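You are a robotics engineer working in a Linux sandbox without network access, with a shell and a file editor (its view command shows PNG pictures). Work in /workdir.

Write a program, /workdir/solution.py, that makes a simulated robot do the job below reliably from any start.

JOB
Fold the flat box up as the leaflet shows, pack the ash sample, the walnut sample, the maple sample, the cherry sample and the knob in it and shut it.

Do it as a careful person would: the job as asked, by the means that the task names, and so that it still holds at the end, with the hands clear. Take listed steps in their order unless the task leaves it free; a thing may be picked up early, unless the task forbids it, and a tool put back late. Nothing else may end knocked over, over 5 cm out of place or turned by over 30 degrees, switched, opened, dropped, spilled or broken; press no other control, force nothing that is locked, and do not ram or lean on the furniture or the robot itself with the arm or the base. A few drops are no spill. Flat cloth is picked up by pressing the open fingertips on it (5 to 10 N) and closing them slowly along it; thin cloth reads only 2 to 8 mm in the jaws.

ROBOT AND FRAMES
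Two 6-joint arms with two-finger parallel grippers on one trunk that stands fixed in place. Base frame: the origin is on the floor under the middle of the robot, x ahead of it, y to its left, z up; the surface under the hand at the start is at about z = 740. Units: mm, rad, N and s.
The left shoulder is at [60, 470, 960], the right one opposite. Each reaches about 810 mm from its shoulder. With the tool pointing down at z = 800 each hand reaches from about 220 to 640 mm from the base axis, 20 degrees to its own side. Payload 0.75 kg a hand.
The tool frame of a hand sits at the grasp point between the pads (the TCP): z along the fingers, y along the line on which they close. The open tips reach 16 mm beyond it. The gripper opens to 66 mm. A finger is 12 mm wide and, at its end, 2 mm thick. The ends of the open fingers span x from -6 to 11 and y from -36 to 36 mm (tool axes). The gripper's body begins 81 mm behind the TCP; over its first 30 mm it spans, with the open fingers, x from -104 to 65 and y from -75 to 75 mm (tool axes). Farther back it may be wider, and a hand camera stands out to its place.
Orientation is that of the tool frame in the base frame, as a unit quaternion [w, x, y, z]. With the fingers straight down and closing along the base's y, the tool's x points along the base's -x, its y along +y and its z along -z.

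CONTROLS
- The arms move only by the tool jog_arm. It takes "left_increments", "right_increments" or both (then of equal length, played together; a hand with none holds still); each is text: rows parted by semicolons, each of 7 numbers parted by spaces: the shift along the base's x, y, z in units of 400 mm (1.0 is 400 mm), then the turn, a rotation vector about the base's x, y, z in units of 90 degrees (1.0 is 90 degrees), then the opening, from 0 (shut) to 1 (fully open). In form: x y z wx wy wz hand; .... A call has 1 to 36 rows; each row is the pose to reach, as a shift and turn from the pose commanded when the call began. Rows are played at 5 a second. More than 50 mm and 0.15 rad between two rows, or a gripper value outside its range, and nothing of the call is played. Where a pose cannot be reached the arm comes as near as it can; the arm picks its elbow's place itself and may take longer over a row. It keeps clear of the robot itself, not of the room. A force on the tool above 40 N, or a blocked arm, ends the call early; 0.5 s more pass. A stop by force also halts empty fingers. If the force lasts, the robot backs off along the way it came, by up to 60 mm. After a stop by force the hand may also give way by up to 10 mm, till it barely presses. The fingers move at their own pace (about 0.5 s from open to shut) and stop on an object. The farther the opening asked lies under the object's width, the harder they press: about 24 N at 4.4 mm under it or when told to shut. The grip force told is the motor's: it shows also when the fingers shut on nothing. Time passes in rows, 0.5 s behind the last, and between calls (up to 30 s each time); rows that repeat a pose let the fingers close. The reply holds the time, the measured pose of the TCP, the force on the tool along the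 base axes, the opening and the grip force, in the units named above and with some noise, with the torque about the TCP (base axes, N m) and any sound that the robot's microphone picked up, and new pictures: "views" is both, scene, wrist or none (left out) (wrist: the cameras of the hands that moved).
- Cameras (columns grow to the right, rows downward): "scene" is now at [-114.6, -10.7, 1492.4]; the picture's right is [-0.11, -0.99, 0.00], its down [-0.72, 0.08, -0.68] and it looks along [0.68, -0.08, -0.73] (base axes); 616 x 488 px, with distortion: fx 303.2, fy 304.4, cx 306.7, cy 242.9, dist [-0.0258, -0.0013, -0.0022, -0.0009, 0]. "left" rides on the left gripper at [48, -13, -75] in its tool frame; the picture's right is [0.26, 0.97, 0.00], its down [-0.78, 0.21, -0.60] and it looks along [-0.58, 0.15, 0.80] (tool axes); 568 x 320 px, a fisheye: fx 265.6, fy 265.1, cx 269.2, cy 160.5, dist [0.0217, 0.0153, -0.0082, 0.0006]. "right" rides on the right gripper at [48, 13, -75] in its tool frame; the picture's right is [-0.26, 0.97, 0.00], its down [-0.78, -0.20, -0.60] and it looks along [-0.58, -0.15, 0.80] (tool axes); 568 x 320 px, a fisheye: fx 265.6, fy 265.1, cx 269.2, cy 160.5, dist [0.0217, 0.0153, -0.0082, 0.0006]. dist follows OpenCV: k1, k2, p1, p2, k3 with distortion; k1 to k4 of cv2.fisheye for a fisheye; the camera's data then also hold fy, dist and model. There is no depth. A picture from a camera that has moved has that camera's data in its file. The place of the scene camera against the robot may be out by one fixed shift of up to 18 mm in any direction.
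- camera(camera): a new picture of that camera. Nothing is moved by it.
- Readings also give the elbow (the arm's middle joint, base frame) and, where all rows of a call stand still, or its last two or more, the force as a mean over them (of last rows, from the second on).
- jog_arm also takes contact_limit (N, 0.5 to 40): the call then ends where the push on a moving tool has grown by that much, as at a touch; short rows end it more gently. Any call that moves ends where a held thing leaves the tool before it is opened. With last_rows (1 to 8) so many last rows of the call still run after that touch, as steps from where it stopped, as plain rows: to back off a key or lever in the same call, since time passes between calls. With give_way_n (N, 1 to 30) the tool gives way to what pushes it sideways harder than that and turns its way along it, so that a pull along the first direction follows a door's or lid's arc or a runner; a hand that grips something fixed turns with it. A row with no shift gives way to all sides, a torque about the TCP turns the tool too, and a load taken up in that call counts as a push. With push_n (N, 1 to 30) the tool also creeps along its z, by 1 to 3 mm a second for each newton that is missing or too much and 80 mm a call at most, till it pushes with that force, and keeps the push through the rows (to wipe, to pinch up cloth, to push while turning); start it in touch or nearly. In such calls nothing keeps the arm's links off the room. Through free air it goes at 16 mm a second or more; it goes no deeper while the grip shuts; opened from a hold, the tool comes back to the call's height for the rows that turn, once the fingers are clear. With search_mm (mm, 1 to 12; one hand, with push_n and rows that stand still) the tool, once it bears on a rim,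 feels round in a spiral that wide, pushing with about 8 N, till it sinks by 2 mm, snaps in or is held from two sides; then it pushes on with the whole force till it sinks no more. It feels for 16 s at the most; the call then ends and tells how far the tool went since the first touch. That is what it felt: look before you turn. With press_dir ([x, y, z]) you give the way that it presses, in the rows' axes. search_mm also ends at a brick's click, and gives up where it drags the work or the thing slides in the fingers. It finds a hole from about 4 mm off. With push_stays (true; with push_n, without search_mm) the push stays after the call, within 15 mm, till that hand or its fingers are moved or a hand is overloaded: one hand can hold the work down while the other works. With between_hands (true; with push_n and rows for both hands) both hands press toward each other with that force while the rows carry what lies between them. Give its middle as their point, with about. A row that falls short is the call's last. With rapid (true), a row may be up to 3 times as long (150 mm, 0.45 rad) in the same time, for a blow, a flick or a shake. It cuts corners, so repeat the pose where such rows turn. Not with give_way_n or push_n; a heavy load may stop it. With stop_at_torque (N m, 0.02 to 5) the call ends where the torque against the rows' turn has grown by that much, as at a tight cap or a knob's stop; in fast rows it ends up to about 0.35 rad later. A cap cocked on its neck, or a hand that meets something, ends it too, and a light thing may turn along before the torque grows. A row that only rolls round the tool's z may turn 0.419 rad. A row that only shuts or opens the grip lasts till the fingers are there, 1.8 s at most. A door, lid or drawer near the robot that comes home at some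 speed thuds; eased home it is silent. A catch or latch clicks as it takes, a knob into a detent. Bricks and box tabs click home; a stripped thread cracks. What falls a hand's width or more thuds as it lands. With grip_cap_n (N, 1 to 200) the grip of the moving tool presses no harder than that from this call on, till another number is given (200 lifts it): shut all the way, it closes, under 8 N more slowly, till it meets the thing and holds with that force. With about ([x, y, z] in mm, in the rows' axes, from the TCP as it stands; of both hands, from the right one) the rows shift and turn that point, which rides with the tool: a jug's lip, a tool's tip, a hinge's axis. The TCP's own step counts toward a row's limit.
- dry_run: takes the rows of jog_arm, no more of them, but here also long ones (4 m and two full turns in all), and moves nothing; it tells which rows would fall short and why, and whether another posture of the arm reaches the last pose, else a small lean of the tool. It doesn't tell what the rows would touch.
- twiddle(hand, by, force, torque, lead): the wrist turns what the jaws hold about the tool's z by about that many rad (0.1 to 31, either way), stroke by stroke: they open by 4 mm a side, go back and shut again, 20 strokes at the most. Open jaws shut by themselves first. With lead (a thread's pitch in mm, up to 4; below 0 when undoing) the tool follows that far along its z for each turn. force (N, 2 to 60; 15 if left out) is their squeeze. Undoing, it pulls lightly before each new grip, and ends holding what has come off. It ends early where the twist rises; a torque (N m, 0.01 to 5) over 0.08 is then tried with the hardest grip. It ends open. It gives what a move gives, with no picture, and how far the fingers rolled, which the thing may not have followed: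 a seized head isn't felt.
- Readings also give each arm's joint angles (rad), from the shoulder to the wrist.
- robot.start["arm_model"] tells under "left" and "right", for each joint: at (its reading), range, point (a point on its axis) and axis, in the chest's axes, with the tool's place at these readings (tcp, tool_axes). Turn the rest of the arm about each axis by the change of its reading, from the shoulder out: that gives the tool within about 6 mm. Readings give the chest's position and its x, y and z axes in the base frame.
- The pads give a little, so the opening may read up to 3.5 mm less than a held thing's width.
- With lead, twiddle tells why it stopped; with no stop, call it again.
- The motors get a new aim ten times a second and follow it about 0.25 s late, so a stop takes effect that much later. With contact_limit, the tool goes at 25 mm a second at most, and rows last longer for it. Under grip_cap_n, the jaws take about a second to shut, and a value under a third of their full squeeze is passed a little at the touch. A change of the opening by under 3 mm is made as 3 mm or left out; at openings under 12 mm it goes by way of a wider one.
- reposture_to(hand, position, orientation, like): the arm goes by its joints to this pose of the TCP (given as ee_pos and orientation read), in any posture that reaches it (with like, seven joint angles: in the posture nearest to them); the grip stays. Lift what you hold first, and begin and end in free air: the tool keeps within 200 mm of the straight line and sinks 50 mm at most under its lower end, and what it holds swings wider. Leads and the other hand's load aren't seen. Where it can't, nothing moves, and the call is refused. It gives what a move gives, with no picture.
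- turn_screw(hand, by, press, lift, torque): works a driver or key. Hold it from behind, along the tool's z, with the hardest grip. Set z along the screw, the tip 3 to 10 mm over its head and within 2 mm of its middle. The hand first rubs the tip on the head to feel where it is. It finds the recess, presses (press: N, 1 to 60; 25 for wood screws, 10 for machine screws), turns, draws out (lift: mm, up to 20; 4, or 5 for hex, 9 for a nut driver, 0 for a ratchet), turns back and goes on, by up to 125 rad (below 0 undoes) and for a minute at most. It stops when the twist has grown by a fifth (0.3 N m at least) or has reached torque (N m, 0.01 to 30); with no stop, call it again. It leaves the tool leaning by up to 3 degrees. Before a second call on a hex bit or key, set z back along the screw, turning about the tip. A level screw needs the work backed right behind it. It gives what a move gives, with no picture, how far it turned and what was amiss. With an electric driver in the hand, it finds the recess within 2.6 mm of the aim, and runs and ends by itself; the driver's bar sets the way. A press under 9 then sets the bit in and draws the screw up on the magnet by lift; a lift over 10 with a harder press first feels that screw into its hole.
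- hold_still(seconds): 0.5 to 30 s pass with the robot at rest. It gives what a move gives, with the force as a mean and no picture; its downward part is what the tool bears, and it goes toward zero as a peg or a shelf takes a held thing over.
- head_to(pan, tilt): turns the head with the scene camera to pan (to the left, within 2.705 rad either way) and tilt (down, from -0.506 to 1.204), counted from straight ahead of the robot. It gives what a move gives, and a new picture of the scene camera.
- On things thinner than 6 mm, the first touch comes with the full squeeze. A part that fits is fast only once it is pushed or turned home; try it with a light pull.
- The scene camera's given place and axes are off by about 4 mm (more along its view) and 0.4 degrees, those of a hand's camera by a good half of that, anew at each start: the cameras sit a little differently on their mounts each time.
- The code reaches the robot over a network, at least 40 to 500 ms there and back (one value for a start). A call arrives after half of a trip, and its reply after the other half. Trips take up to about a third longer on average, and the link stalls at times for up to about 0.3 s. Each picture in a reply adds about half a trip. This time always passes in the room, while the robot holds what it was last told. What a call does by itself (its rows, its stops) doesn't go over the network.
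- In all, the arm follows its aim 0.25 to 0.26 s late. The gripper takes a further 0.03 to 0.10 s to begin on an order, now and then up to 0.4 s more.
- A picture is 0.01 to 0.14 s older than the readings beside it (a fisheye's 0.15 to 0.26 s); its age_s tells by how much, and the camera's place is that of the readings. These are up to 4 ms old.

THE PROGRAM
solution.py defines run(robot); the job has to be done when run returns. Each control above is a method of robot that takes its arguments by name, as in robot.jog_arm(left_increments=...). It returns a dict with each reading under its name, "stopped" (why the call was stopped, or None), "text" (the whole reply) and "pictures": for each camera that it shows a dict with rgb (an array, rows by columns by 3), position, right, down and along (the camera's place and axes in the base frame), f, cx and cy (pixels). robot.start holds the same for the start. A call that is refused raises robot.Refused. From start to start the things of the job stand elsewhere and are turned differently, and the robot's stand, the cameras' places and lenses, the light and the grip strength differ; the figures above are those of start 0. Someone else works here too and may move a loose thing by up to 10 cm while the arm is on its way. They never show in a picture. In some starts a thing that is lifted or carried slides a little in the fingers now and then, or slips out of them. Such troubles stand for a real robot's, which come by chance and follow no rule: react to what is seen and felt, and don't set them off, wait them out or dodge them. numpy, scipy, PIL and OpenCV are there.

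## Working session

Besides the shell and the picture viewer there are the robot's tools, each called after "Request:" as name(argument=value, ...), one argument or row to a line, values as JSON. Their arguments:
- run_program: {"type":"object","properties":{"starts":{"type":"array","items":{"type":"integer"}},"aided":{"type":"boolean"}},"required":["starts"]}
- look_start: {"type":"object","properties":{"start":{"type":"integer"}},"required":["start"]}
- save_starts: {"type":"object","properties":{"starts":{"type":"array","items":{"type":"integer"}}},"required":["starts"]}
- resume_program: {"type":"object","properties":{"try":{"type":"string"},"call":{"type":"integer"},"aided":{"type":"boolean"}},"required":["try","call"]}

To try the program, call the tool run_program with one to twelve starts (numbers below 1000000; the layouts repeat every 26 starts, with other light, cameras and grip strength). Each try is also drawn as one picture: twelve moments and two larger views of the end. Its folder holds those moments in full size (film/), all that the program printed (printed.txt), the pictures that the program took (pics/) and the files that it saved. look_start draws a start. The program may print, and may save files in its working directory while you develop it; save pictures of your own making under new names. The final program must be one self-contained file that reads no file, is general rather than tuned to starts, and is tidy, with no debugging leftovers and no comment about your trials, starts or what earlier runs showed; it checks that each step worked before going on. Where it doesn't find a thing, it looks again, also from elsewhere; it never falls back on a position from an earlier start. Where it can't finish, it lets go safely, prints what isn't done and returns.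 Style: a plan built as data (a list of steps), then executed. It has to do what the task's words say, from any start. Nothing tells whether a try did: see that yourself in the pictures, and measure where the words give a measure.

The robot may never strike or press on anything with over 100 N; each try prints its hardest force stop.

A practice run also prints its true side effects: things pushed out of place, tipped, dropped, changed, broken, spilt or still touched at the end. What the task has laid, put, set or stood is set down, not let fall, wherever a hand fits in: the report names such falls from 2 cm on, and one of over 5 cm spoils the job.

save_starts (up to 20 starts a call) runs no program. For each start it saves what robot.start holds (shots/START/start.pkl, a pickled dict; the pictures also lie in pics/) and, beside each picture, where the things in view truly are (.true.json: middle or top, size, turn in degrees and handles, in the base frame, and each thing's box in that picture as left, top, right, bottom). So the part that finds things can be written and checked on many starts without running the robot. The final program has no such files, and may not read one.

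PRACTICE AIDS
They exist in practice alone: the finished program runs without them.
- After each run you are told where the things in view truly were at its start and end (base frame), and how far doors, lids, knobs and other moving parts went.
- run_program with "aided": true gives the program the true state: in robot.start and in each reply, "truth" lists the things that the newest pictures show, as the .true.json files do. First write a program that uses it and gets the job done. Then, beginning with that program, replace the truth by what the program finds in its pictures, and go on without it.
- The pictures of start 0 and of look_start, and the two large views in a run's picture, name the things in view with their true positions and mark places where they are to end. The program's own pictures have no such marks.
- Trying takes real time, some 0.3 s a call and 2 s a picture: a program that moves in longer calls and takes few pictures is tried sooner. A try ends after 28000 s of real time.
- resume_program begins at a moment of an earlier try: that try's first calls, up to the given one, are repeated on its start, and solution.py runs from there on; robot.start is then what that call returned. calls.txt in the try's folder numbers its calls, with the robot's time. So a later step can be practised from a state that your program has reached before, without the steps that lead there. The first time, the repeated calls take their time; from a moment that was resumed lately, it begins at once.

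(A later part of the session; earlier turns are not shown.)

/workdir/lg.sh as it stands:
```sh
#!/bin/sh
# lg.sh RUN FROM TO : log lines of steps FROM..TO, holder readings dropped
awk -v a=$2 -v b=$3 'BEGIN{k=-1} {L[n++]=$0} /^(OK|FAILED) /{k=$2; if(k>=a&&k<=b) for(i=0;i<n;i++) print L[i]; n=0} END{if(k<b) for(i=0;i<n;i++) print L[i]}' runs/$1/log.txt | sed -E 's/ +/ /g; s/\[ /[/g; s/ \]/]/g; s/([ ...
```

```bash
cd /workdir && cat src/dev.py mk.py vt.py && W=170 ./lg.sh 060_start39 6 10 | tail -120
```

```text
# ---- DEV
import pickle, base64, traceback, time as _time
np.set_printoptions(precision=1, suppress=True, linewidth=220)
TN = {'right side':'near side','left side':'far side','right front ear':'near front ear','left front ear':'far front ear','right back ear':'near back ear','left back ear':'far back ear','right lid wing':'near wing','left lid wing':'far wing','lid flap':'flap'}
def _short(n): return ''.join(w[0] for w in n.split()) if ' ' in n else n
_print, _log = print, open('log.txt', 'w')
def print(*a):
    _print(*a, file=_log, flush=True); t = ' '.join(map(str, a))
    if not t.startswith((' ', 'OK')): _print(t[:150])
class Spy:
    def __init__(s, robot):
        s.r, s.Refused, s.start, s.n, s.t = robot, robot.Refused, robot.start, 0, robot.start.get('time', 0); s.A = {}; s.was = np.zeros(3); s.T = {}; s.told = {}; s.note(robot.start)
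    def note(s, reply):
        s.t = reply.get('time', s.t); s.last = reply
        if any(t['name'] == 'flat box' for t in reply.get('truth', [])): s.F = {t['name']: t for t in reply['truth']}
        for t in reply.get('truth', []):
            s.T[t['name']] = t
            if 'now' in t and t['name'].startswith('flat box '): s.A[TN.get(t['name'][9:], t['name'][9:])] = t['now']
        if reply.get('stopped'): print('   STOP', s.n, reply['stopped'][:150])
        for l in reply['text'].splitlines():
            if l.startswith('heard') or 'short' in l or 'reach' in l: print('   >>', s.n, l[:150])
    def __getattr__(s, name):
        def call(**kw):
            reply = getattr(s.r, name)(**kw); s.n += 1; s.note(reply); return reply
        return call
    def pose(s):
        t = s.F['flat box']; o = np.array(t['centre'][:2]); y = t['yaw'] + 180
        M = [((0, 0), o)]
        for k, piv, up in (('right side', (-91.5, 0), []), ('left side', (91.5, 0), []), ('front wall', (0, 91.5), []), ('back wall', (0, -91.5), []), ('lid', (0, -142.8), ['back wall']), ('lid flap', (0, -316), ['back wall', 'lid'])):
            if 'flat box ' + k in s.F and all(abs(s.A.get(n, 99)) < 3 for n in up): M.append((piv, np.array(s.F['flat box ' + k]['pivot'][:2])))
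        R = about(Z, y); A = np.array([[1, 0, -(R @ [*p, 0])[1]] for p, _ in M] + [[0, 1, (R @ [*p, 0])[0]] for p, _ in M] + [[0, 0, 60]]); e = np.array([c - o - (R @ [*p, 0])[:2] for p, c in M])
        d = np.linalg.lstsq(A, np.r_[e[:, 0], e[:, 1], 0], rcond=None)[0]
        return np.array([*(o + d[:2]), wrap(y + np.degrees(d[2]))])
    def changes(s, who=''):
        told = s.told.setdefault(who, {}); c = {k: v for k, v in s.A.items() if abs(v - told.get(k, 0)) > 1.5}; told.update(c)
        return ' '.join(f'{_short(k)}={v:.0f}' for k, v in c.items())
_look, _adjust, _sight, _put, _find, _lift, _bear = Job.look, adjust, sight, put, find_things, Crease.lift, Crease.bear_down
LASTFIT = [None]
def adjust(*a):
    LASTFIT[0] = r = _adjust(*a); return r
def _err(job):
    e = job.box.pose - job.robot.pose(); g = getattr(job, 'gauge', np.zeros(3))
    d = about(Z, g[2])[:2, :2] @ (job.box.pose[:2] - getattr(job, 'g0', job.box.pose)[:2]) - (job.box.pose[:2] - getattr(job, 'g0', job.box.pose)[:2])
    return e - g - [*d, 0]
def look(job, *hands, bent=()):
    spy = job.robot; before = job.box.pose.copy()
    try: _look(job, *hands, bent=bent)
    finally:
        if spy.T:
            off = ' '.join(f'{_short(k)} {v:.0f}/{spy.A[k]:.0f}' for k, v in job.box.angles.items() if k in spy.A and (k in bent or abs(v - spy.A[k]) > 5))
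            if VERBOSE or bent or norm(_err(job)[:2]) > 2.5 or off: print(f'   look{spy.n} {"".join(h.name[0] for h in hands)} {job.box.pose} err{_err(job)} fit{LASTFIT[0][0]}/{LASTFIT[0][1]} {off}')
        elif bent: print(f'   look{spy.n} {job.box.pose} fit{LASTFIT[0][0]}/{LASTFIT[0][1]}', {_short(k): round(job.box.angles[k]) for k in bent})
Job.look = look
def _terr(job, th):
    t = job.robot.T.get(th.name)
    if t: return np.array([*(th.pose[:2] - t['centre'][:2] - getattr(job, 'gauge', np.zeros(3))[:2]), 0 if th.round else wrap(th.pose[2] - t['yaw'] - 90, 180), t['centre'][2] - th.floor - th.height / 2, t['tilt']])
def sight(job, hand, *a):
    th = hand.body; b = _terr(job, th)
    try: _sight(job, hand, *a)
    finally:
        if VERBOSE or b is None or np.abs(_terr(job, th)).max() > 3.5: print(f'   sight{job.robot.n} {th.name} {th.pose} before{b} after{_terr(job, th)} fit{LASTFIT[0][0]}/{LASTFIT[0][1]}')
def put(job, th, *a):
    w = job.left.width
    try: _put(job, th, *a)
    finally:
        if VERBOSE or not job.robot.T or np.abs(_terr(job, th)).max() > 3.5: print(f'   put{job.robot.n} {th.name} w{w} err{_terr(job, th)}')
def lift(c, *a):
    try: _lift(c, *a)
    finally: print(f'   lift{c.job.robot.n} squeeze {c.squeeze} rest {c.rest:.0f} hinge {c.hinge} {c.job.robot.changes()}')
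Crease.lift = lift
def bear(c, most):
    a = _bear(c, most); print(f'   bent{c.job.robot.n} {a:.0f} torque {c.torque:.0f} F{c.hand.force} {c.job.robot.changes()}'); return a
Crease.bear_down = bear
_play = Rig.play
def play(rig, *a, **k):
    moving = [h for h in rig.hands if h.rows]
    try: _play(rig, *a, **k)
    finally:
        spy = rig.robot; c = spy.changes('trace'); b = ''
        if spy.T:
            b = spy.pose()
            if norm(b - spy.was) > 1.5: spy.was = b
            else: b = ''
        print(f'      {spy.n}', *[f'{h.name[0]}{h.now()} d{h.now() - h.aim()[0]} g{h.width:.0f}' for h in moving], c, b)
        if TRACE[0]:
            for cam in ('scene', 'left', 'right'):
                p = spy.camera(camera=cam)['pictures'][cam]['rgb']
Rig.play = play
TRACE = [False]
def run(robot):
    spy = Spy(robot); job = Job(spy); first = 0
    if STATES and spy.t > 1:
        first, state, calls = pickle.loads(base64.b64decode(STATES[min(STATES, key=lambda t: abs(t - spy.t))]))
        for o, d in zip([job.box, job.left, job.right, *job.things.values()], state['objects']): o.__dict__.update(d)
        job.scene_errors, job.gauge, job.g0, job.rig.clicks, job.rig.calls = state['misc']; spy.n = calls; job.whites = state.get('whites', job.whites)
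        if first: job.station, job.hold = PLAN[first - 1].station, PLAN[first - 1].hold if state['held'] else None
    for number, step in list(enumerate(PLAN))[first:min(LAST + 1, first + STEPS)]:
        TRACE[0] = number in PICS; c0 = _time.process_time()
        try: ok = carry_out(job, step._replace(attempts=ATTEMPTS) if ATTEMPTS and number != 1 else step)
        except Exception: print(' ' + traceback.format_exc()); print('CRASH', number, traceback.format_exc()[-300:]); return
        if number == 0 and spy.T:
            job.gauge, job.g0 = job.box.pose - spy.pose(), job.box.pose.copy(); print('   gauge', job.gauge, 'fit', LASTFIT[0][0].sum(), LASTFIT[0][1].sum())
        print(f'{"OK" if ok else "FAILED"} {number} {step.title} call {spy.n} t {spy.t} cpu {_time.process_time() - c0:.0f}', spy.changes())
        if not ok: break
        objs = [{k: v for k, v in o.__dict__.items() if k not in ('prisms', 'body')} for o in [job.box, job.left, job.right, *job.things.values()]]
        pickle.dump((number + 1, dict(objects=objs, whites=job.whites, held=job.hold is not None, misc=(job.scene_errors, getattr(job, 'gauge', np.zeros(3)), getattr(job, 'g0', np.zeros(3)), job.rig.clicks, job.rig.calls)), spy.n), open(f'state{number}.pkl', 'wb'))
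import sys,glob,base64,subprocess,argparse,pickle
a=argparse.ArgumentParser(); a.add_argument('--last',type=int,default=99); a.add_argument('--steps',type=int,default=99); a.add_argument('--pics',default=''); a.add_argument('--attempts',type=int); a.add_argument('--resume',nargs=2,action='append',default=[]); a.add_argument('--extra',default=''); a=a.parse_args()
subprocess.run(['./build.sh','src/dev.py']+a.extra.split()); st={}
for run,k in a.resume:
    d=open(f'runs/{run}/state{k}.pkl','rb').read(); n=pickle.loads(d)[2]; t=[float(l.split()[1]) for l in open(f'runs/{run}/calls.txt') if l.split()[0]==str(n)][0]
    st[t]=base64.b64encode(d); print('resume',run,'call',n,'t',t)
open('solution.py','a').write(f'\nSTATES={st!r}\nLAST={a.last}\nSTEPS={a.steps}\nPICS=[{a.pics}]\nVERBOSE=False\n'+f'ATTEMPTS={a.attempts}\n')
"""offline: rebuild a Job from a run's state and make Views from its saved pictures"""
import solution as S, pickle, json, glob, numpy as np, cv2, re
from solution import *
from PIL import Image
np.set_printoptions(precision=1,suppress=True,linewidth=200)
class Bot:
    Refused=Exception
    start=pickle.load(open('shots/0/start.pkl','rb'))
def load(run,step):
    job=Job(Bot); _,state,calls=pickle.load(open(f'runs/{run}/state{step}.pkl','rb'))
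    for o,d in zip([job.box,job.left,job.right,*job.things.values()],state['objects']): o.__dict__.update({k:v for k,v in d.items() if k!='ring'})
    job.scene_errors,job.gauge=state['misc'][:2]; job.whites=state['whites']; job.calls=calls; job.run=run
    cams=[int(l.split()[0]) for l in open(f'runs/{run}/calls.txt') if l.split()[-1] in('camera','head_to')]
    files=sorted(glob.glob(f'runs/{run}/pics/*.png'),key=lambda f:int(f.split('/')[-1].split('_')[0])); files=files[len(files)-len(cams):]
    job.files=dict(zip(cams,files)); return job
def pic(f):
    d=json.load(open(f[:-3]+'json')); d['rgb']=np.array(Image.open(f).convert('RGB')); return d
def view(job,n):
    f=job.files[n]; name=f.split('_')[-1][:-4]; p=pic(f); hand=None if name=='scene' else getattr(job,name)
    if hand:
        s=Bot.start['pictures'][name]; h0=Hand(name,Bot.start,job.box); t0,a0=forward(name,h0.measured); C=lambda p:np.column_stack([p[k] for k in('right','down','along')])
        A=C(p)@(a0.T@C(s)).T; hand.measured=inverse(name,np.array(p['position'])-A@((np.array(s['position'])-t0)@a0),A)
    return View(p,hand,job.scene_errors,list(job.whites[name]))
def truth(run):
    n=int(run.split('start')[1])%26; return {t['name']:t for t in json.load(open(glob.glob(f'shots/{n}/pics/*scene.true.json')[0]))['things']}
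 304 r[-23.8 -253.4 162.8] d[1 0.8 2.7] g65 
 305 l[-71.6 397.9 164.8] d[1.7 0.5 3.2] g66 
 307 r[-95 -10.4 96.1] d[-2.5 -0.4 -3.9] g40 
 310 r[-94.5 -9 28.5] d[-2 1 -1.5] g2 ns=89 [366.6 -73.6 -4.1]
 311 r[-91.9 -10.8 28.9] d[0.6 -0.8 -1.1] g2 [402.6 37.4 -0.3]
 312 r[-95.5 -10.8 90.6] d[-3 -0.8 -4.4] g33 ns=87 
 313 r[-76.9 -364.2 162.7] d[0.9 0.6 2.6] g66 
 315 r[-1.7 -35.7 68.6] d[-1.7 -0.7 -4.4] g0 
 318 r[-0.1 -34.4 20] d[-0.1 0.6 0.9] g0 
 319 r[-0.6 -35 10.6] d[-0.6 -0 -0.6] g0 
 320 r[-0.7 -35.5 5.8] d[-0.7 -0.5 -1.4] g0 
 321 l[126.7 84.4 93.1] d[-1.9 0.9 -5.5] g62 
 324 l[127.7 82.7 27.7] d[-0.6 -0.7 -1.2] g62 
 325 l[85.1 104.9 26.5] d[0.9 3.2 -3.1] g62 fs=91 ffe=36 
 326 l[75.9 86.1 29.1] d[2.6 4.9 -0.6] g65 fs=87 ffe=75 
 327 l[80.8 54.8 29.1] d[2 4.2 -0.6] g36 fs=89 ffe=140 
 328 l[89.5 50.7 30.1] d[0.4 5.7 0.6] g10 ffe=172 
 329 l[72 85 85.6] d[-0.6 2.2 -4.2] g65 ffe=91 [400.4 37.6 0.9]
 look331 l [409.5 40.7 1] err[0.1 0.7 -0.1] fit[258 64]/[0 10] ffe 92/91
OK 6 fold the far front ear call 331 t 649.3 cpu 2 ffe=91
 332 l[-133.5 80.8 99.2] d[0.4 0.3 1.8] g62 
 335 l[-133.1 80.5 28] d[1 -0 1] g62 
 336 l[-91.5 104.5 29] d[-1.2 0.1 -0.6] g62 nfe=34 
 337 l[-77.5 87.3 28.9] d[0.7 2 -1.4] g65 nfe=72 
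 338 l[-81.2 57.1 28.7] d[1 1.6 -1.4] g37 nfe=135 
 339 l[-91.2 51.3 28.5] d[0.6 1.1 -1.1] g10 nfe=172 
 340 l[-78.2 87.9 88.5] d[-0.7 1.1 -1.8] g65 nfe=93 
 look342 l [410.1 40.5 1] err[0.7 0.5 -0.1] fit[224 90]/[1 2] nfe 95/93
OK 7 fold the near front ear call 342 t 675.4 cpu 1 nfe=93
 look343 [409.2 40.6 1] err[-0.2 0.6 -0.1] fit[225]/[1] fw 0/0 wt 0/0
 344 l[0.2 171.8 45.1] d[0.2 0.3 -1.6] g65 
 347 l[-0.8 170.9 13.6] d[-0.8 -0.6 -0.1] g65 
 348 l[0.2 171.5 5.7] d[0.2 0 -0.1] g65 
 349 l[-0.3 166.7 3.3] d[-0.3 1.1 1.5] g66 r[-0.3 -36.2 5.2] d[-1.7 0.1 -2] g0 
 350 l[-0.4 166.5 3.3] d[-0.4 -0.2 -1.7] g66 r[-0.4 -36.1 5.3] d[-1.8 0.2 -1.9] g0 
 351 l[-1 166 7.4] d[-1 -0.3 -2.2] g66 r[-0.4 -36.1 5.3] d[-1.8 0.2 -1.9] g0 fw=2 
 352 l[-0.9 165.9 12.8] d[-0.9 0.4 -2.3] g66 r[-0.5 -36.1 5.3] d[-1.8 0.2 -1.9] g0 wt=2 iw=2 
 353 l[-0.9 164.3 20.1] d[-0.9 1.3 -3] g66 r[-0.3 -36.1 5.3] d[-1.7 0.2 -1.9] g0 wt=6 iw=6 
 354 l[-0.7 162 28] d[-0.7 2.7 -2.6] g66 r[-0.3 -36.1 5.3] d[-1.7 0.2 -1.9] g0 wt=11 iw=11 
 355 l[-0.4 158.1 35] d[-0.4 3.6 -2.5] g66 r[-0.3 -36.1 5.3] d[-1.7 0.2 -1.9] g0 wt=16 iw=15 
 356 l[-1.1 149.2 43.6] d[-1.1 0.4 0.1] g66 r[-0.4 -35.9 5.4] d[-1.8 0.3 -1.8] g0 fw=-0 wt=34 
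 357 l[-1.5 140.5 49.7] d[-1.5 -1.6 1.1] g66 r[-0.4 -35.9 5.5] d[-1.8 0.3 -1.7] g0 wt=45 
 358 l[-0.1 181.1 5.4] d[-0.1 -1.3 0.2] g65 r[-0.5 -35.9 5.6] d[-1.9 0.4 -1.6] g0 wt=19 iw=2 
 lift358 squeeze 7.5 rest 16 hinge [0 146.3 1.9] wt=19 iw=2
 359 l[-4.9 160.7 4.8] d[-4.9 -4.8 0.7] g66 r[-0.2 -36.2 5.4] d[-1.6 0.1 -1.8] g0 wt=17 
 360 l[-4.8 157.7 11.7] d[-4.8 -5.3 0.1] g66 r[-0.2 -36.2 5.4] d[-1.6 0.1 -1.8] g0 wt=23 iw=4 
 361 l[-6.4 143.9 21.6] d[-6.4 -14.5 1.6] g66 r[-0.2 -36.1 5.5] d[-1.6 0.2 -1.7] g0 wt=39 iw=11 
 362 l[-6.7 139.8 27.8] d[-6.7 -12.8 0.5] g66 r[-0.2 -36 5.5] d[-1.6 0.3 -1.7] g0 fw=4 
 363 l[-7.3 136.5 32.5] d[-7.3 -9 -1] g66 r[-0.3 -36 5.6] d[-1.7 0.3 -1.6] g0 fw=7 wt=40 
 364 l[-6.4 115.1 64.8] d[-6.4 -5 -3.7] g65 r[-0.4 -35.8 5.7] d[-1.8 0.5 -1.5] g0 fw=31 wt=36 
 365 l[-4.3 85.1 87.9] d[-4.3 -3.3 -1.5] g51 r[-0.4 -35.7 5.7] d[-1.8 0.5 -1.4] g0 fw=61 wt=33 iw=9 
 366 l[-3.7 49.9 88.8] d[-3.7 -2.6 0.5] g30 r[-0.4 -35.8 5.7] d[-1.8 0.4 -1.5] g0 fw=90 
 367 l[-1.1 152.8 131.7] d[-1.1 0.7 -1] g30 r[-0.5 -35.7 5.6] d[-1.9 0.6 -1.5] g0 fw=44 wt=20 iw=4 
 look369 l [410.1 41.1 1.1] err[0.7 0.5 -0.1] fit[236 47]/[3 1] fw 45/44 wt 15/20 iw 10/4
OK 8 raise the front wall call 369 t 726.8 cpu 4 fw=44
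 look370 [409.6 40.8 1.1] err[0.2 0.2 -0.1] fit[236]/[4] fw 44/44 wt 15/20 iw 10/4
 371 l[-1.5 132.9 122.4] d[-1.5 0.7 0.2] g66 
 look373 l [410.3 40.4 1.1] err[0.9 -0.1 -0.2] fit[237 42]/[2 9] wt 15/20 iw 11/4
 374 l[-0.2 130.2 60.7] d[-0.2 -1.9 0.4] g66 
 375 l[-0.8 130.9 52] d[-0.8 -1.3 -0.3] g66 
 376 l[-1.4 51.5 68.3] d[-1.4 -0.1 -1.1] g66 r[-1 -35.6 5.6] d[-1.7 0.3 -1.6] g0 fw=91 wt=31 
 377 l[-1.6 49.5 49.4] d[-1.6 -0.6 1] g50 r[-1 -35.4 5.6] d[-1.7 0.6 -1.5] g0 ns=92 wt=99 iw=21 
 378 l[1.2 118.5 120.4] d[1.2 2.4 -1.6] g50 r[-1.2 -35.5 5.7] d[-1.8 0.5 -1.5] g0 ns=88 fw=51 wt=53 iw=8 
OK 9 crease the top of the front wall call 378 t 752.9 cpu 2 fw=51 wt=53 iw=8
 look379 [409.5 40.6 1.1] err[0.1 0 -0.1] fit[255]/[2] fw 51/51 wt 44/53 iw 22/8
 380 l[1.6 159.1 129.9] d[1.6 1.4 -0.2] g66 
 look382 l [409.3 40.7 1.1] err[-0.1 0.2 -0.1] fit[262 31]/[5 0] wt 42/53 iw 19/8
 383 l[0.4 158.9 80.9] d[0.4 1.2 0.8] g66 
 384 l[-0.6 90.9 46.5] d[-0.6 0.3 1.8] g65 ns=92 fw=90 wt=88 iw=15 nfe=105 
 STOP 385 stopped in row 11 (left hand): the force on the tool passed its limit at 40 N (the readings are from after the stop); the commanded pose is now the me
 385 l[0.3 75.5 43.2] d[0.3 -4.1 29.7] g45 ffe=96 wt=84 iw=24 nfe=103 
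roll the inner wall over the ears: stopped in row 11 (left hand): the force on the tool passed its limit at 40 N (the readings are from after the stop); the commanded pos
 386 l[2.9 75.6 147.8] d[3.1 -2.7 4.7] g59 ns=88 fw=52 ffe=90 wt=53 iw=11 
 387 r[3.9 -63.5 104.7] d[5 3.4 9.9] g14 
 388 l[-62.5 287.9 173.8] d[4.5 -3.2 12.1] g66 nfe=91 
 389 r[-76.2 -356.9 176.9] d[6.1 5.1 16.8] g66 [402 37.8 1.1]
 392 l[-65.2 291.4 163] d[1.8 0.3 1.3] g66 
 393 r[-79.7 -364.2 161.3] d[2.6 -2.2 1.2] g66 
 look394 [410.4 40.8 1.2] err[-0.5 0.6 -0] fit[351]/[6] iw 50/11
 395 r[-5 -33.5 69.7] d[-5 1.5 -3.3] g0 
 look397 r [411.6 40.1 1.2] err[1 -0.1 -0] fit[291 37]/[6 0] iw 50/11
 398 r[-1.2 -32.3 19.1] d[-1.2 2.7 -0] g0 
 399 r[0.5 -34.9 11.2] d[0.5 0.1 0.1] g0 
 400 r[-1.2 -36 5.9] d[-1.2 -1 -1.3] g0 
 look401 [410.6 40.4 1.2] err[-0 0.2 -0] fit[278]/[7] fw 51/51 wt 53/53 iw 50/11
 402 l[-2.2 132.8 122] d[-2.2 -1.3 -1.6] g66 
 look404 l [410 39.9 1.3] err[-0.4 0.2 0.2] fit[274 23]/[4 7] iw 53/11
 405 l[-1.3 133.4 73.1] d[-1.3 -0.7 -0.5] g66 
 406 l[-3 93.6 29.3] d[-3 -0.3 -5.9] g66 
 STOP 407 stopped in row 12 (left hand): the held thing left the tool; the commanded pose is now the measured one
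 408 l[2.1 87.3 9.8] d[2.1 7.7 -3.7] g25 fw=77 wt=43 iw=8 
 STOP 409 stopped in row 5 (left hand): the held thing left the tool; the commanded pose is now the measured one
 410 l[9.4 93.1 17.5] d[9.4 9.1 5.5] g18 r[1.5 -39.6 5.6] d[-0.1 -4.7 -1.6] g0 fw=71 wt=37 [403.4 34.4 1]
 411 l[10.9 95.6 19.7] d[10.9 9.6 7.7] g8 r[2.4 -41.2 5.9] d[0.8 -6.3 -1.3] g0 wt=27 [404.4 32.4 0.9]
 412 l[6.8 72.4 20.2] d[6.8 0.4 6.2] g61 r[2.7 -41.6 5.6] d[1.1 -6.7 -1.5] g0 fw=68 wt=42 
 413 l[4 69.5 86.6] d[4 -2.5 2.6] g60 fw=60 wt=45 
OK 10 roll the inner wall over the ears call 413 t 823.4 cpu 4 fw=60 wt=45 nfe=91
```

```bash
cd /workdir && for s in 35 36 37 41 42 46 47 48 49; do echo "== $s"; W=150 ./lg.sh 060_start$s 9 10 | grep -v look | tail -n +5 | sed -E 's/ r\[[^]]*\] d\[[^]]*\] g0//' | head -9 ; done; grep -E "^OK [2-7] " runs/060_start39/log.txt
```

```text
== 35
 356 l[-0.9 50 50.8] d[-0.9 -0 2.4] g50 ns=92 nfe=95 wt=98 iw=13 
 357 l[2.3 121.5 119.3] d[2.3 5.4 -2.7] g50 ns=87 fw=51 wt=53 iw=2 
OK 9 crease the top of the front wall call 357 t 667.8 cpu 2 nfe=95 fw=51 wt=53
 359 l[3.8 163.1 127.9] d[3.8 4.4 -1.5] g66 
 362 l[2.9 162.7 80.4] d[2.9 3.9 1] g66 
 363 l[-3.6 88.7 43.3] d[-3.6 -1.8 -1.4] g66 ns=91 fw=90 wt=97 iw=9 
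 STOP 364 stopped in row 14 (left hand): the held thing left the tool; the commanded pose is now the measured one
 STOP 365 stopped in row 2 (left hand): the held thing left the tool; the commanded pose is now the measured one
 366 l[-1.4 81 14.7] d[-1.4 1.4 1.2] g25 nfe=91 iw=59 
== 36
 362 l[2.5 50.1 57.1] d[2.5 0.1 8.7] g51 wt=72 nfe=110 ffe=110 
 363 l[4.1 116.8 119.4] d[4.1 0.7 -2.5] g50 iw=20 wt=38 fw=52 ffe=91 
OK 9 crease the top of the front wall call 363 t 715.1 cpu 2 wt=38 nfe=110 fw=52
 365 l[2.9 166.2 127.9] d[2.9 -1 -0.8] g66 
 368 l[1 168.9 78.7] d[1 1.7 -0] g66 
 369 l[-1.7 89.6 42.9] d[-1.7 -1 -1.8] g66 iw=35 wt=78 nfe=92 fw=90 
 370 l[-2.2 81.5 12.4] d[-2.2 1.8 -1.1] g24 iw=63 wt=96 ns=90 nfe=90 fw=89 ffe=90 
 371 l[-2.1 83 12.9] d[-2.1 -1 0.9] g20 iw=79 wt=86 
 372 l[-1.3 88.2 13.6] d[-1.3 2.2 1.6] g8 iw=110 wt=71 [407.1 40.3 1.3]
== 37
 417 l[-2.6 48.4 48.4] d[-2.6 -1.7 -0] g50 iw=18 wt=99 nfe=93 
 418 l[1.4 119 118.6] d[1.4 3 -3.4] g50 iw=6 fw=51 wt=54 
OK 9 crease the top of the front wall call 418 t 824.5 cpu 2 iw=6 fw=51 wt=54 nfe=93
 420 l[2.5 158.2 128.5] d[2.5 3 -1] g66 
 423 l[2.3 158.7 80.5] d[2.3 3.5 1] g66 
 424 l[-4.3 87.1 41.3] d[-4.3 -3.5 -3.4] g66 iw=12 fw=90 wt=95 
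 STOP 425 stopped in row 15 (left hand): the held thing left the tool; the commanded pose is now the measured one
 426 l[-1.5 82 11.7] d[-1.5 2.4 -1.8] g23 iw=64 fw=89 nfe=90 ffe=90 
 427 l[-1.1 82.3 11.3] d[-1.1 -1.7 -0.7] g21 iw=75 wt=88 [409.9 41.3 -0]
== 41
 372 l[0.4 49.5 45.9] d[0.4 -0.6 -2.5] g49 iw=37 wt=98 fw=89 
 373 l[3 120.7 119.8] d[3 4.6 -2.1] g50 iw=18 wt=52 fw=50 ffe=89 
OK 9 crease the top of the front wall call 373 t 745.7 cpu 2 wt=52 fw=50 ffe=89
 375 l[4.1 160.5 127.8] d[4.1 4.4 -0.6] g66 
 378 l[1.8 156.9 79] d[1.8 0.8 0.7] g66 
 379 l[-4.2 88.8 41.1] d[-4.2 -1.8 -3.6] g66 iw=26 wt=87 fw=90 ffe=93 
 380 l[-2.3 81.3 10.4] d[-2.3 1.6 -3.1] g25 iw=62 wt=97 ffe=90 
 381 l[-2.2 83 10.2] d[-2.2 -1 -1.8] g21 iw=76 wt=87 
 382 l[-1.5 88.9 11.1] d[-1.5 2.9 -0.9] g8 iw=109 wt=71 [413.6 38.4 0.9]
== 42
 366 l[-1 49.1 43] d[-1 -0.9 -5.4] g50 fw=88 iw=47 wt=92 
 367 l[3.2 121.4 119.7] d[3.2 5.3 -2.3] g50 fw=46 iw=24 wt=49 
OK 9 crease the top of the front wall call 367 t 724.5 cpu 2 fw=46 iw=24 wt=49
 369 l[4.8 163.5 126.5] d[4.8 5.1 -0.5] g66 
 372 l[1.6 159.4 77.7] d[1.6 1.1 0.8] g66 
 373 l[-5.1 87.8 40.7] d[-5.1 -2.8 -4] g66 fw=89 iw=34 wt=78 
 374 l[-2.2 81.3 10.7] d[-2.2 1.7 -2.8] g25 iw=61 wt=98 
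 375 l[-2.4 82.7 11] d[-2.4 -1.3 -1] g22 iw=71 wt=91 ffe=90 
 376 l[-1.1 88.6 12] d[-1.1 2.6 0] g8 iw=110 wt=71 [410.9 34 0]
== 46
 468 l[-0.9 49.3 47.4] d[-0.9 -0.7 -1] g49 fw=86 wt=91 iw=29 
 469 l[4.4 120.7 120] d[4.4 4.6 -2] g50 fw=49 wt=50 iw=12 
OK 9 crease the top of the front wall call 469 t 904.2 cpu 2 fw=49 wt=50 iw=12
 471 l[2 166.9 125] d[2 5 -1.8] g66 
 474 l[2.8 162.3 77.9] d[2.8 0.4 1] g66 
 475 l[-2.5 88.7 42.5] d[-2.5 -1.9 -2.2] g66 fw=90 wt=87 iw=18 
 STOP 476 stopped in row 14 (left hand): the held thing left the tool; the commanded pose is now the measured one
 477 l[0.1 82.4 11.5] d[0.1 2.7 -2] g24 fw=89 wt=97 iw=62 ffe=90 [411.9 41.7 0]
 478 l[-0.1 83.3 11.6] d[-0.1 -0.7 -0.4] g21 wt=90 iw=72 
== 47
 361 l[-1.6 49.5 48.9] d[-1.6 -0.6 0.5] g50 fw=88 wt=97 iw=20 fs=91 
 362 l[1.4 120.9 120.9] d[1.4 4.8 -1] g50 fw=50 wt=53 iw=7 
OK 9 crease the top of the front wall call 362 t 692.0 cpu 2 fw=50 wt=53 iw=7
 364 l[1.1 163.8 128.7] d[1.1 4.6 -0.2] g66 
 367 l[1.3 159.1 79.5] d[1.3 -0.1 0.6] g66 
 368 l[-2.4 89.2 42.2] d[-2.4 -1.3 -2.5] g66 ns=92 fw=90 nfe=98 wt=94 iw=13 
 369 l[0 82 13.4] d[0 2.3 -0.1] g24 fw=89 nfe=90 wt=98 iw=61 
 370 l[0.2 83.1 13.3] d[0.2 -0.9 1.3] g21 wt=90 iw=73 
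 371 l[0.8 88.7 14.1] d[0.8 2.7 2.1] g8 wt=71 iw=110 
== 48
 343 l[0.7 49.6 45] d[0.7 -0.4 -3.4] g49 nfe=91 wt=98 iw=40 
 344 l[4.3 121.6 119.4] d[4.3 5.5 -2.5] g50 fw=49 wt=54 iw=18 ffe=90 
OK 9 crease the top of the front wall call 344 t 822.2 cpu 2 fw=49 nfe=91 wt=54 iw=18 ffe=90
 346 l[3.9 159.5 127.5] d[3.9 4.6 -0.7] g66 
 349 l[4.4 157.8 77.8] d[4.4 2.8 -0.4] g66 
 350 l[-6.2 87.3 42.7] d[-6.2 -3.3 -2] g66 fw=89 wt=86 iw=25 
 STOP 351 stopped in row 14 (left hand): the held thing left the tool; the commanded pose is now the measured one
 352 l[-2.4 82.3 13] d[-2.4 2.7 -0.4] g24 wt=95 iw=65 
 353 l[-2 83.1 13.1] d[-2 -0.9 1.1] g21 wt=89 iw=74 
== 49
 391 l[-2.5 48.9 48.9] d[-2.5 -1.2 0.5] g50 iw=19 wt=99 
 392 l[2.7 121.4 120.6] d[2.7 5.3 -1.4] g50 iw=6 wt=54 fw=51 
OK 9 crease the top of the front wall call 392 t 723.6 cpu 2 iw=6 wt=54 fw=51
 394 l[4.1 159.9 129.8] d[4.1 5 -0.6] g66 
 397 l[1.8 157.7 81.2] d[1.8 2.8 0.8] g66 
 398 l[-5.2 87.9 41.5] d[-5.2 -2.7 -3.2] g66 iw=12 wt=97 fw=90 
 STOP 399 stopped in row 15 (left hand): the held thing left the tool; the commanded pose is now the measured one
 400 l[-2.5 80.3 14] d[-2.5 0.6 0.5] g24 iw=60 
 401 l[-1 81.1 13.9] d[-1 -2.9 1.9] g21 iw=70 wt=92 fw=89 ffe=90 [409.1 35.8 -0.6]
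OK 2 fold the near side call 232 t 442.9 cpu 7 nbe=-32 ns=87 nfe=-32
OK 3 fold the near back ear call 243 t 468.7 cpu 1 nbe=90 ns=84
OK 4 fold the far side call 292 t 557.9 cpu 4 fbe=-35 fs=89 ffe=-35
OK 5 fold the far back ear call 303 t 585.6 cpu 1 fbe=91
OK 6 fold the far front ear call 331 t 649.3 cpu 2 ffe=91
OK 7 fold the near front ear call 342 t 675.4 cpu 1 nfe=93
```

```bash
cd /workdir && for s in 35 36 37 41 42 46 47 48 49; do echo "== $s"; W=130 ./lg.sh 060_start$s 10 10 | grep -v -e look -e STOP | sed -E 's/ r\[[^]]*\] d\[[^]]*\] g0//' | tail -n 5 ; done; grep -hE "^OK [67] " runs/060_start*/log.txt | awk '{print $NF}' | tr '\n' ' '
```

```text
== 35
 367 l[-0.8 82.4 15.2] d[-0.8 -1.6 3.2] g22 fw=89 wt=94 iw=67 [411.9 40 0.7]
 368 l[0.5 88.6 16.1] d[0.5 2.6 4.1] g8 wt=71 iw=109 
 369 l[-1.3 68 19.9] d[-1.3 -4 5.9] g60 
 370 l[-1.8 67.7 87.2] d[-1.8 -4.3 3.2] g60 
OK 10 roll the inner wall over the ears call 370 t 692.0 cpu 2 ns=91 nfe=90 fw=90 wt=70 iw=109
== 36
 371 l[-2.1 83 12.9] d[-2.1 -1 0.9] g20 iw=79 wt=86 
 372 l[-1.3 88.2 13.6] d[-1.3 2.2 1.6] g8 iw=110 wt=71 [407.1 40.3 1.3]
 373 l[0 74.4 12.9] d[0 2.4 -1.1] g60 
 374 l[0.8 71.8 79.9] d[0.8 -0.2 -4.1] g60 
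OK 10 roll the inner wall over the ears call 374 t 739.0 cpu 2 iw=108 wt=70 ns=90 nfe=90 fw=90 ffe=90
== 37
 427 l[-1.1 82.3 11.3] d[-1.1 -1.7 -0.7] g21 iw=75 wt=88 [409.9 41.3 -0]
 428 l[0.4 87.8 12.8] d[0.4 1.8 0.8] g8 iw=110 wt=71 
 429 l[-0.4 67.1 19.8] d[-0.4 -4.9 5.8] g60 
 430 l[-1.3 66.8 87.6] d[-1.3 -5.2 3.6] g60 
OK 10 roll the inner wall over the ears call 430 t 849.8 cpu 2 iw=108 fw=90 wt=70 nfe=90 ffe=90
== 41
 381 l[-2.2 83 10.2] d[-2.2 -1 -1.8] g21 iw=76 wt=87 
 382 l[-1.5 88.9 11.1] d[-1.5 2.9 -0.9] g8 iw=109 wt=71 [413.6 38.4 0.9]
 383 l[-2.2 71 12.6] d[-2.2 -1 -1.4] g60 
 384 l[-3.6 71.6 80.2] d[-3.6 -0.4 -3.8] g60 
OK 10 roll the inner wall over the ears call 384 t 769.3 cpu 2 iw=109 wt=70 fw=90
== 42
 375 l[-2.4 82.7 11] d[-2.4 -1.3 -1] g22 iw=71 wt=91 ffe=90 
 376 l[-1.1 88.6 12] d[-1.1 2.6 0] g8 iw=110 wt=71 [410.9 34 0]
 377 l[-4.2 70.6 12.1] d[-4.2 -1.4 -1.9] g60 
 378 l[-3.6 69.3 80.1] d[-3.6 -2.7 -3.9] g60 
OK 10 roll the inner wall over the ears call 378 t 747.8 cpu 2 fw=90 iw=108 wt=70 ffe=90
== 46
 478 l[-0.1 83.3 11.6] d[-0.1 -0.7 -0.4] g21 wt=90 iw=72 
 479 l[2.3 88.9 12.9] d[2.3 2.9 0.9] g8 wt=71 iw=109 [412.9 40.8 -0.6]
 480 l[3.3 68.3 21.2] d[3.3 -3.7 7.2] g60 
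 481 l[1.3 67.5 86.6] d[1.3 -4.5 2.6] g60 
OK 10 roll the inner wall over the ears call 481 t 928.9 cpu 2 fw=90 wt=70 iw=108 ffe=90
== 47
 370 l[0.2 83.1 13.3] d[0.2 -0.9 1.3] g21 wt=90 iw=73 
 371 l[0.8 88.7 14.1] d[0.8 2.7 2.1] g8 wt=71 iw=110 
 372 l[-1.9 70.1 13] d[-1.9 -1.9 -1] g60 
 373 l[-3 72 80] d[-3 0 -4] g60 
OK 10 roll the inner wall over the ears call 373 t 714.3 cpu 2 ns=91 fw=90 wt=70 iw=108
== 48
 353 l[-2 83.1 13.1] d[-2 -0.9 1.1] g21 wt=89 iw=74 
 354 l[-0.2 89 14.4] d[-0.2 3 2.4] g8 wt=71 iw=109 
 355 l[-0.7 66.7 19.9] d[-0.7 -5.3 5.9] g60 
 356 l[-2 66.5 88.4] d[-2 -5.5 4.4] g60 
OK 10 roll the inner wall over the ears call 356 t 852.3 cpu 2 fw=90 wt=70 iw=109
== 49
 401 l[-1 81.1 13.9] d[-1 -2.9 1.9] g21 iw=70 wt=92 fw=89 ffe=90 [409.1 35.8 -0.6]
 402 l[2.2 86 15.4] d[2.2 -0 3.4] g8 iw=109 wt=71 [410.6 34.6 -1.5]
 403 l[1 65.1 20.2] d[1 -6.9 6.2] g60 
 404 l[0.4 65.7 86.1] d[0.4 -6.3 2.1] g60 
OK 10 roll the inner wall over the ears call 404 t 747.2 cpu 2 iw=108 wt=70 fw=90 ffe=90
ffe=91 nfe=91 ffe=91 nfe=91 ffe=91 nfe=91 ffe=91 nfe=93 ffe=92 nfe=91 ffe=91 nfe=90 ffe=91 nfe=90 ffe=91 nfe=90 ffe=93 nfe=94 ffe=93 nfe=90 
```

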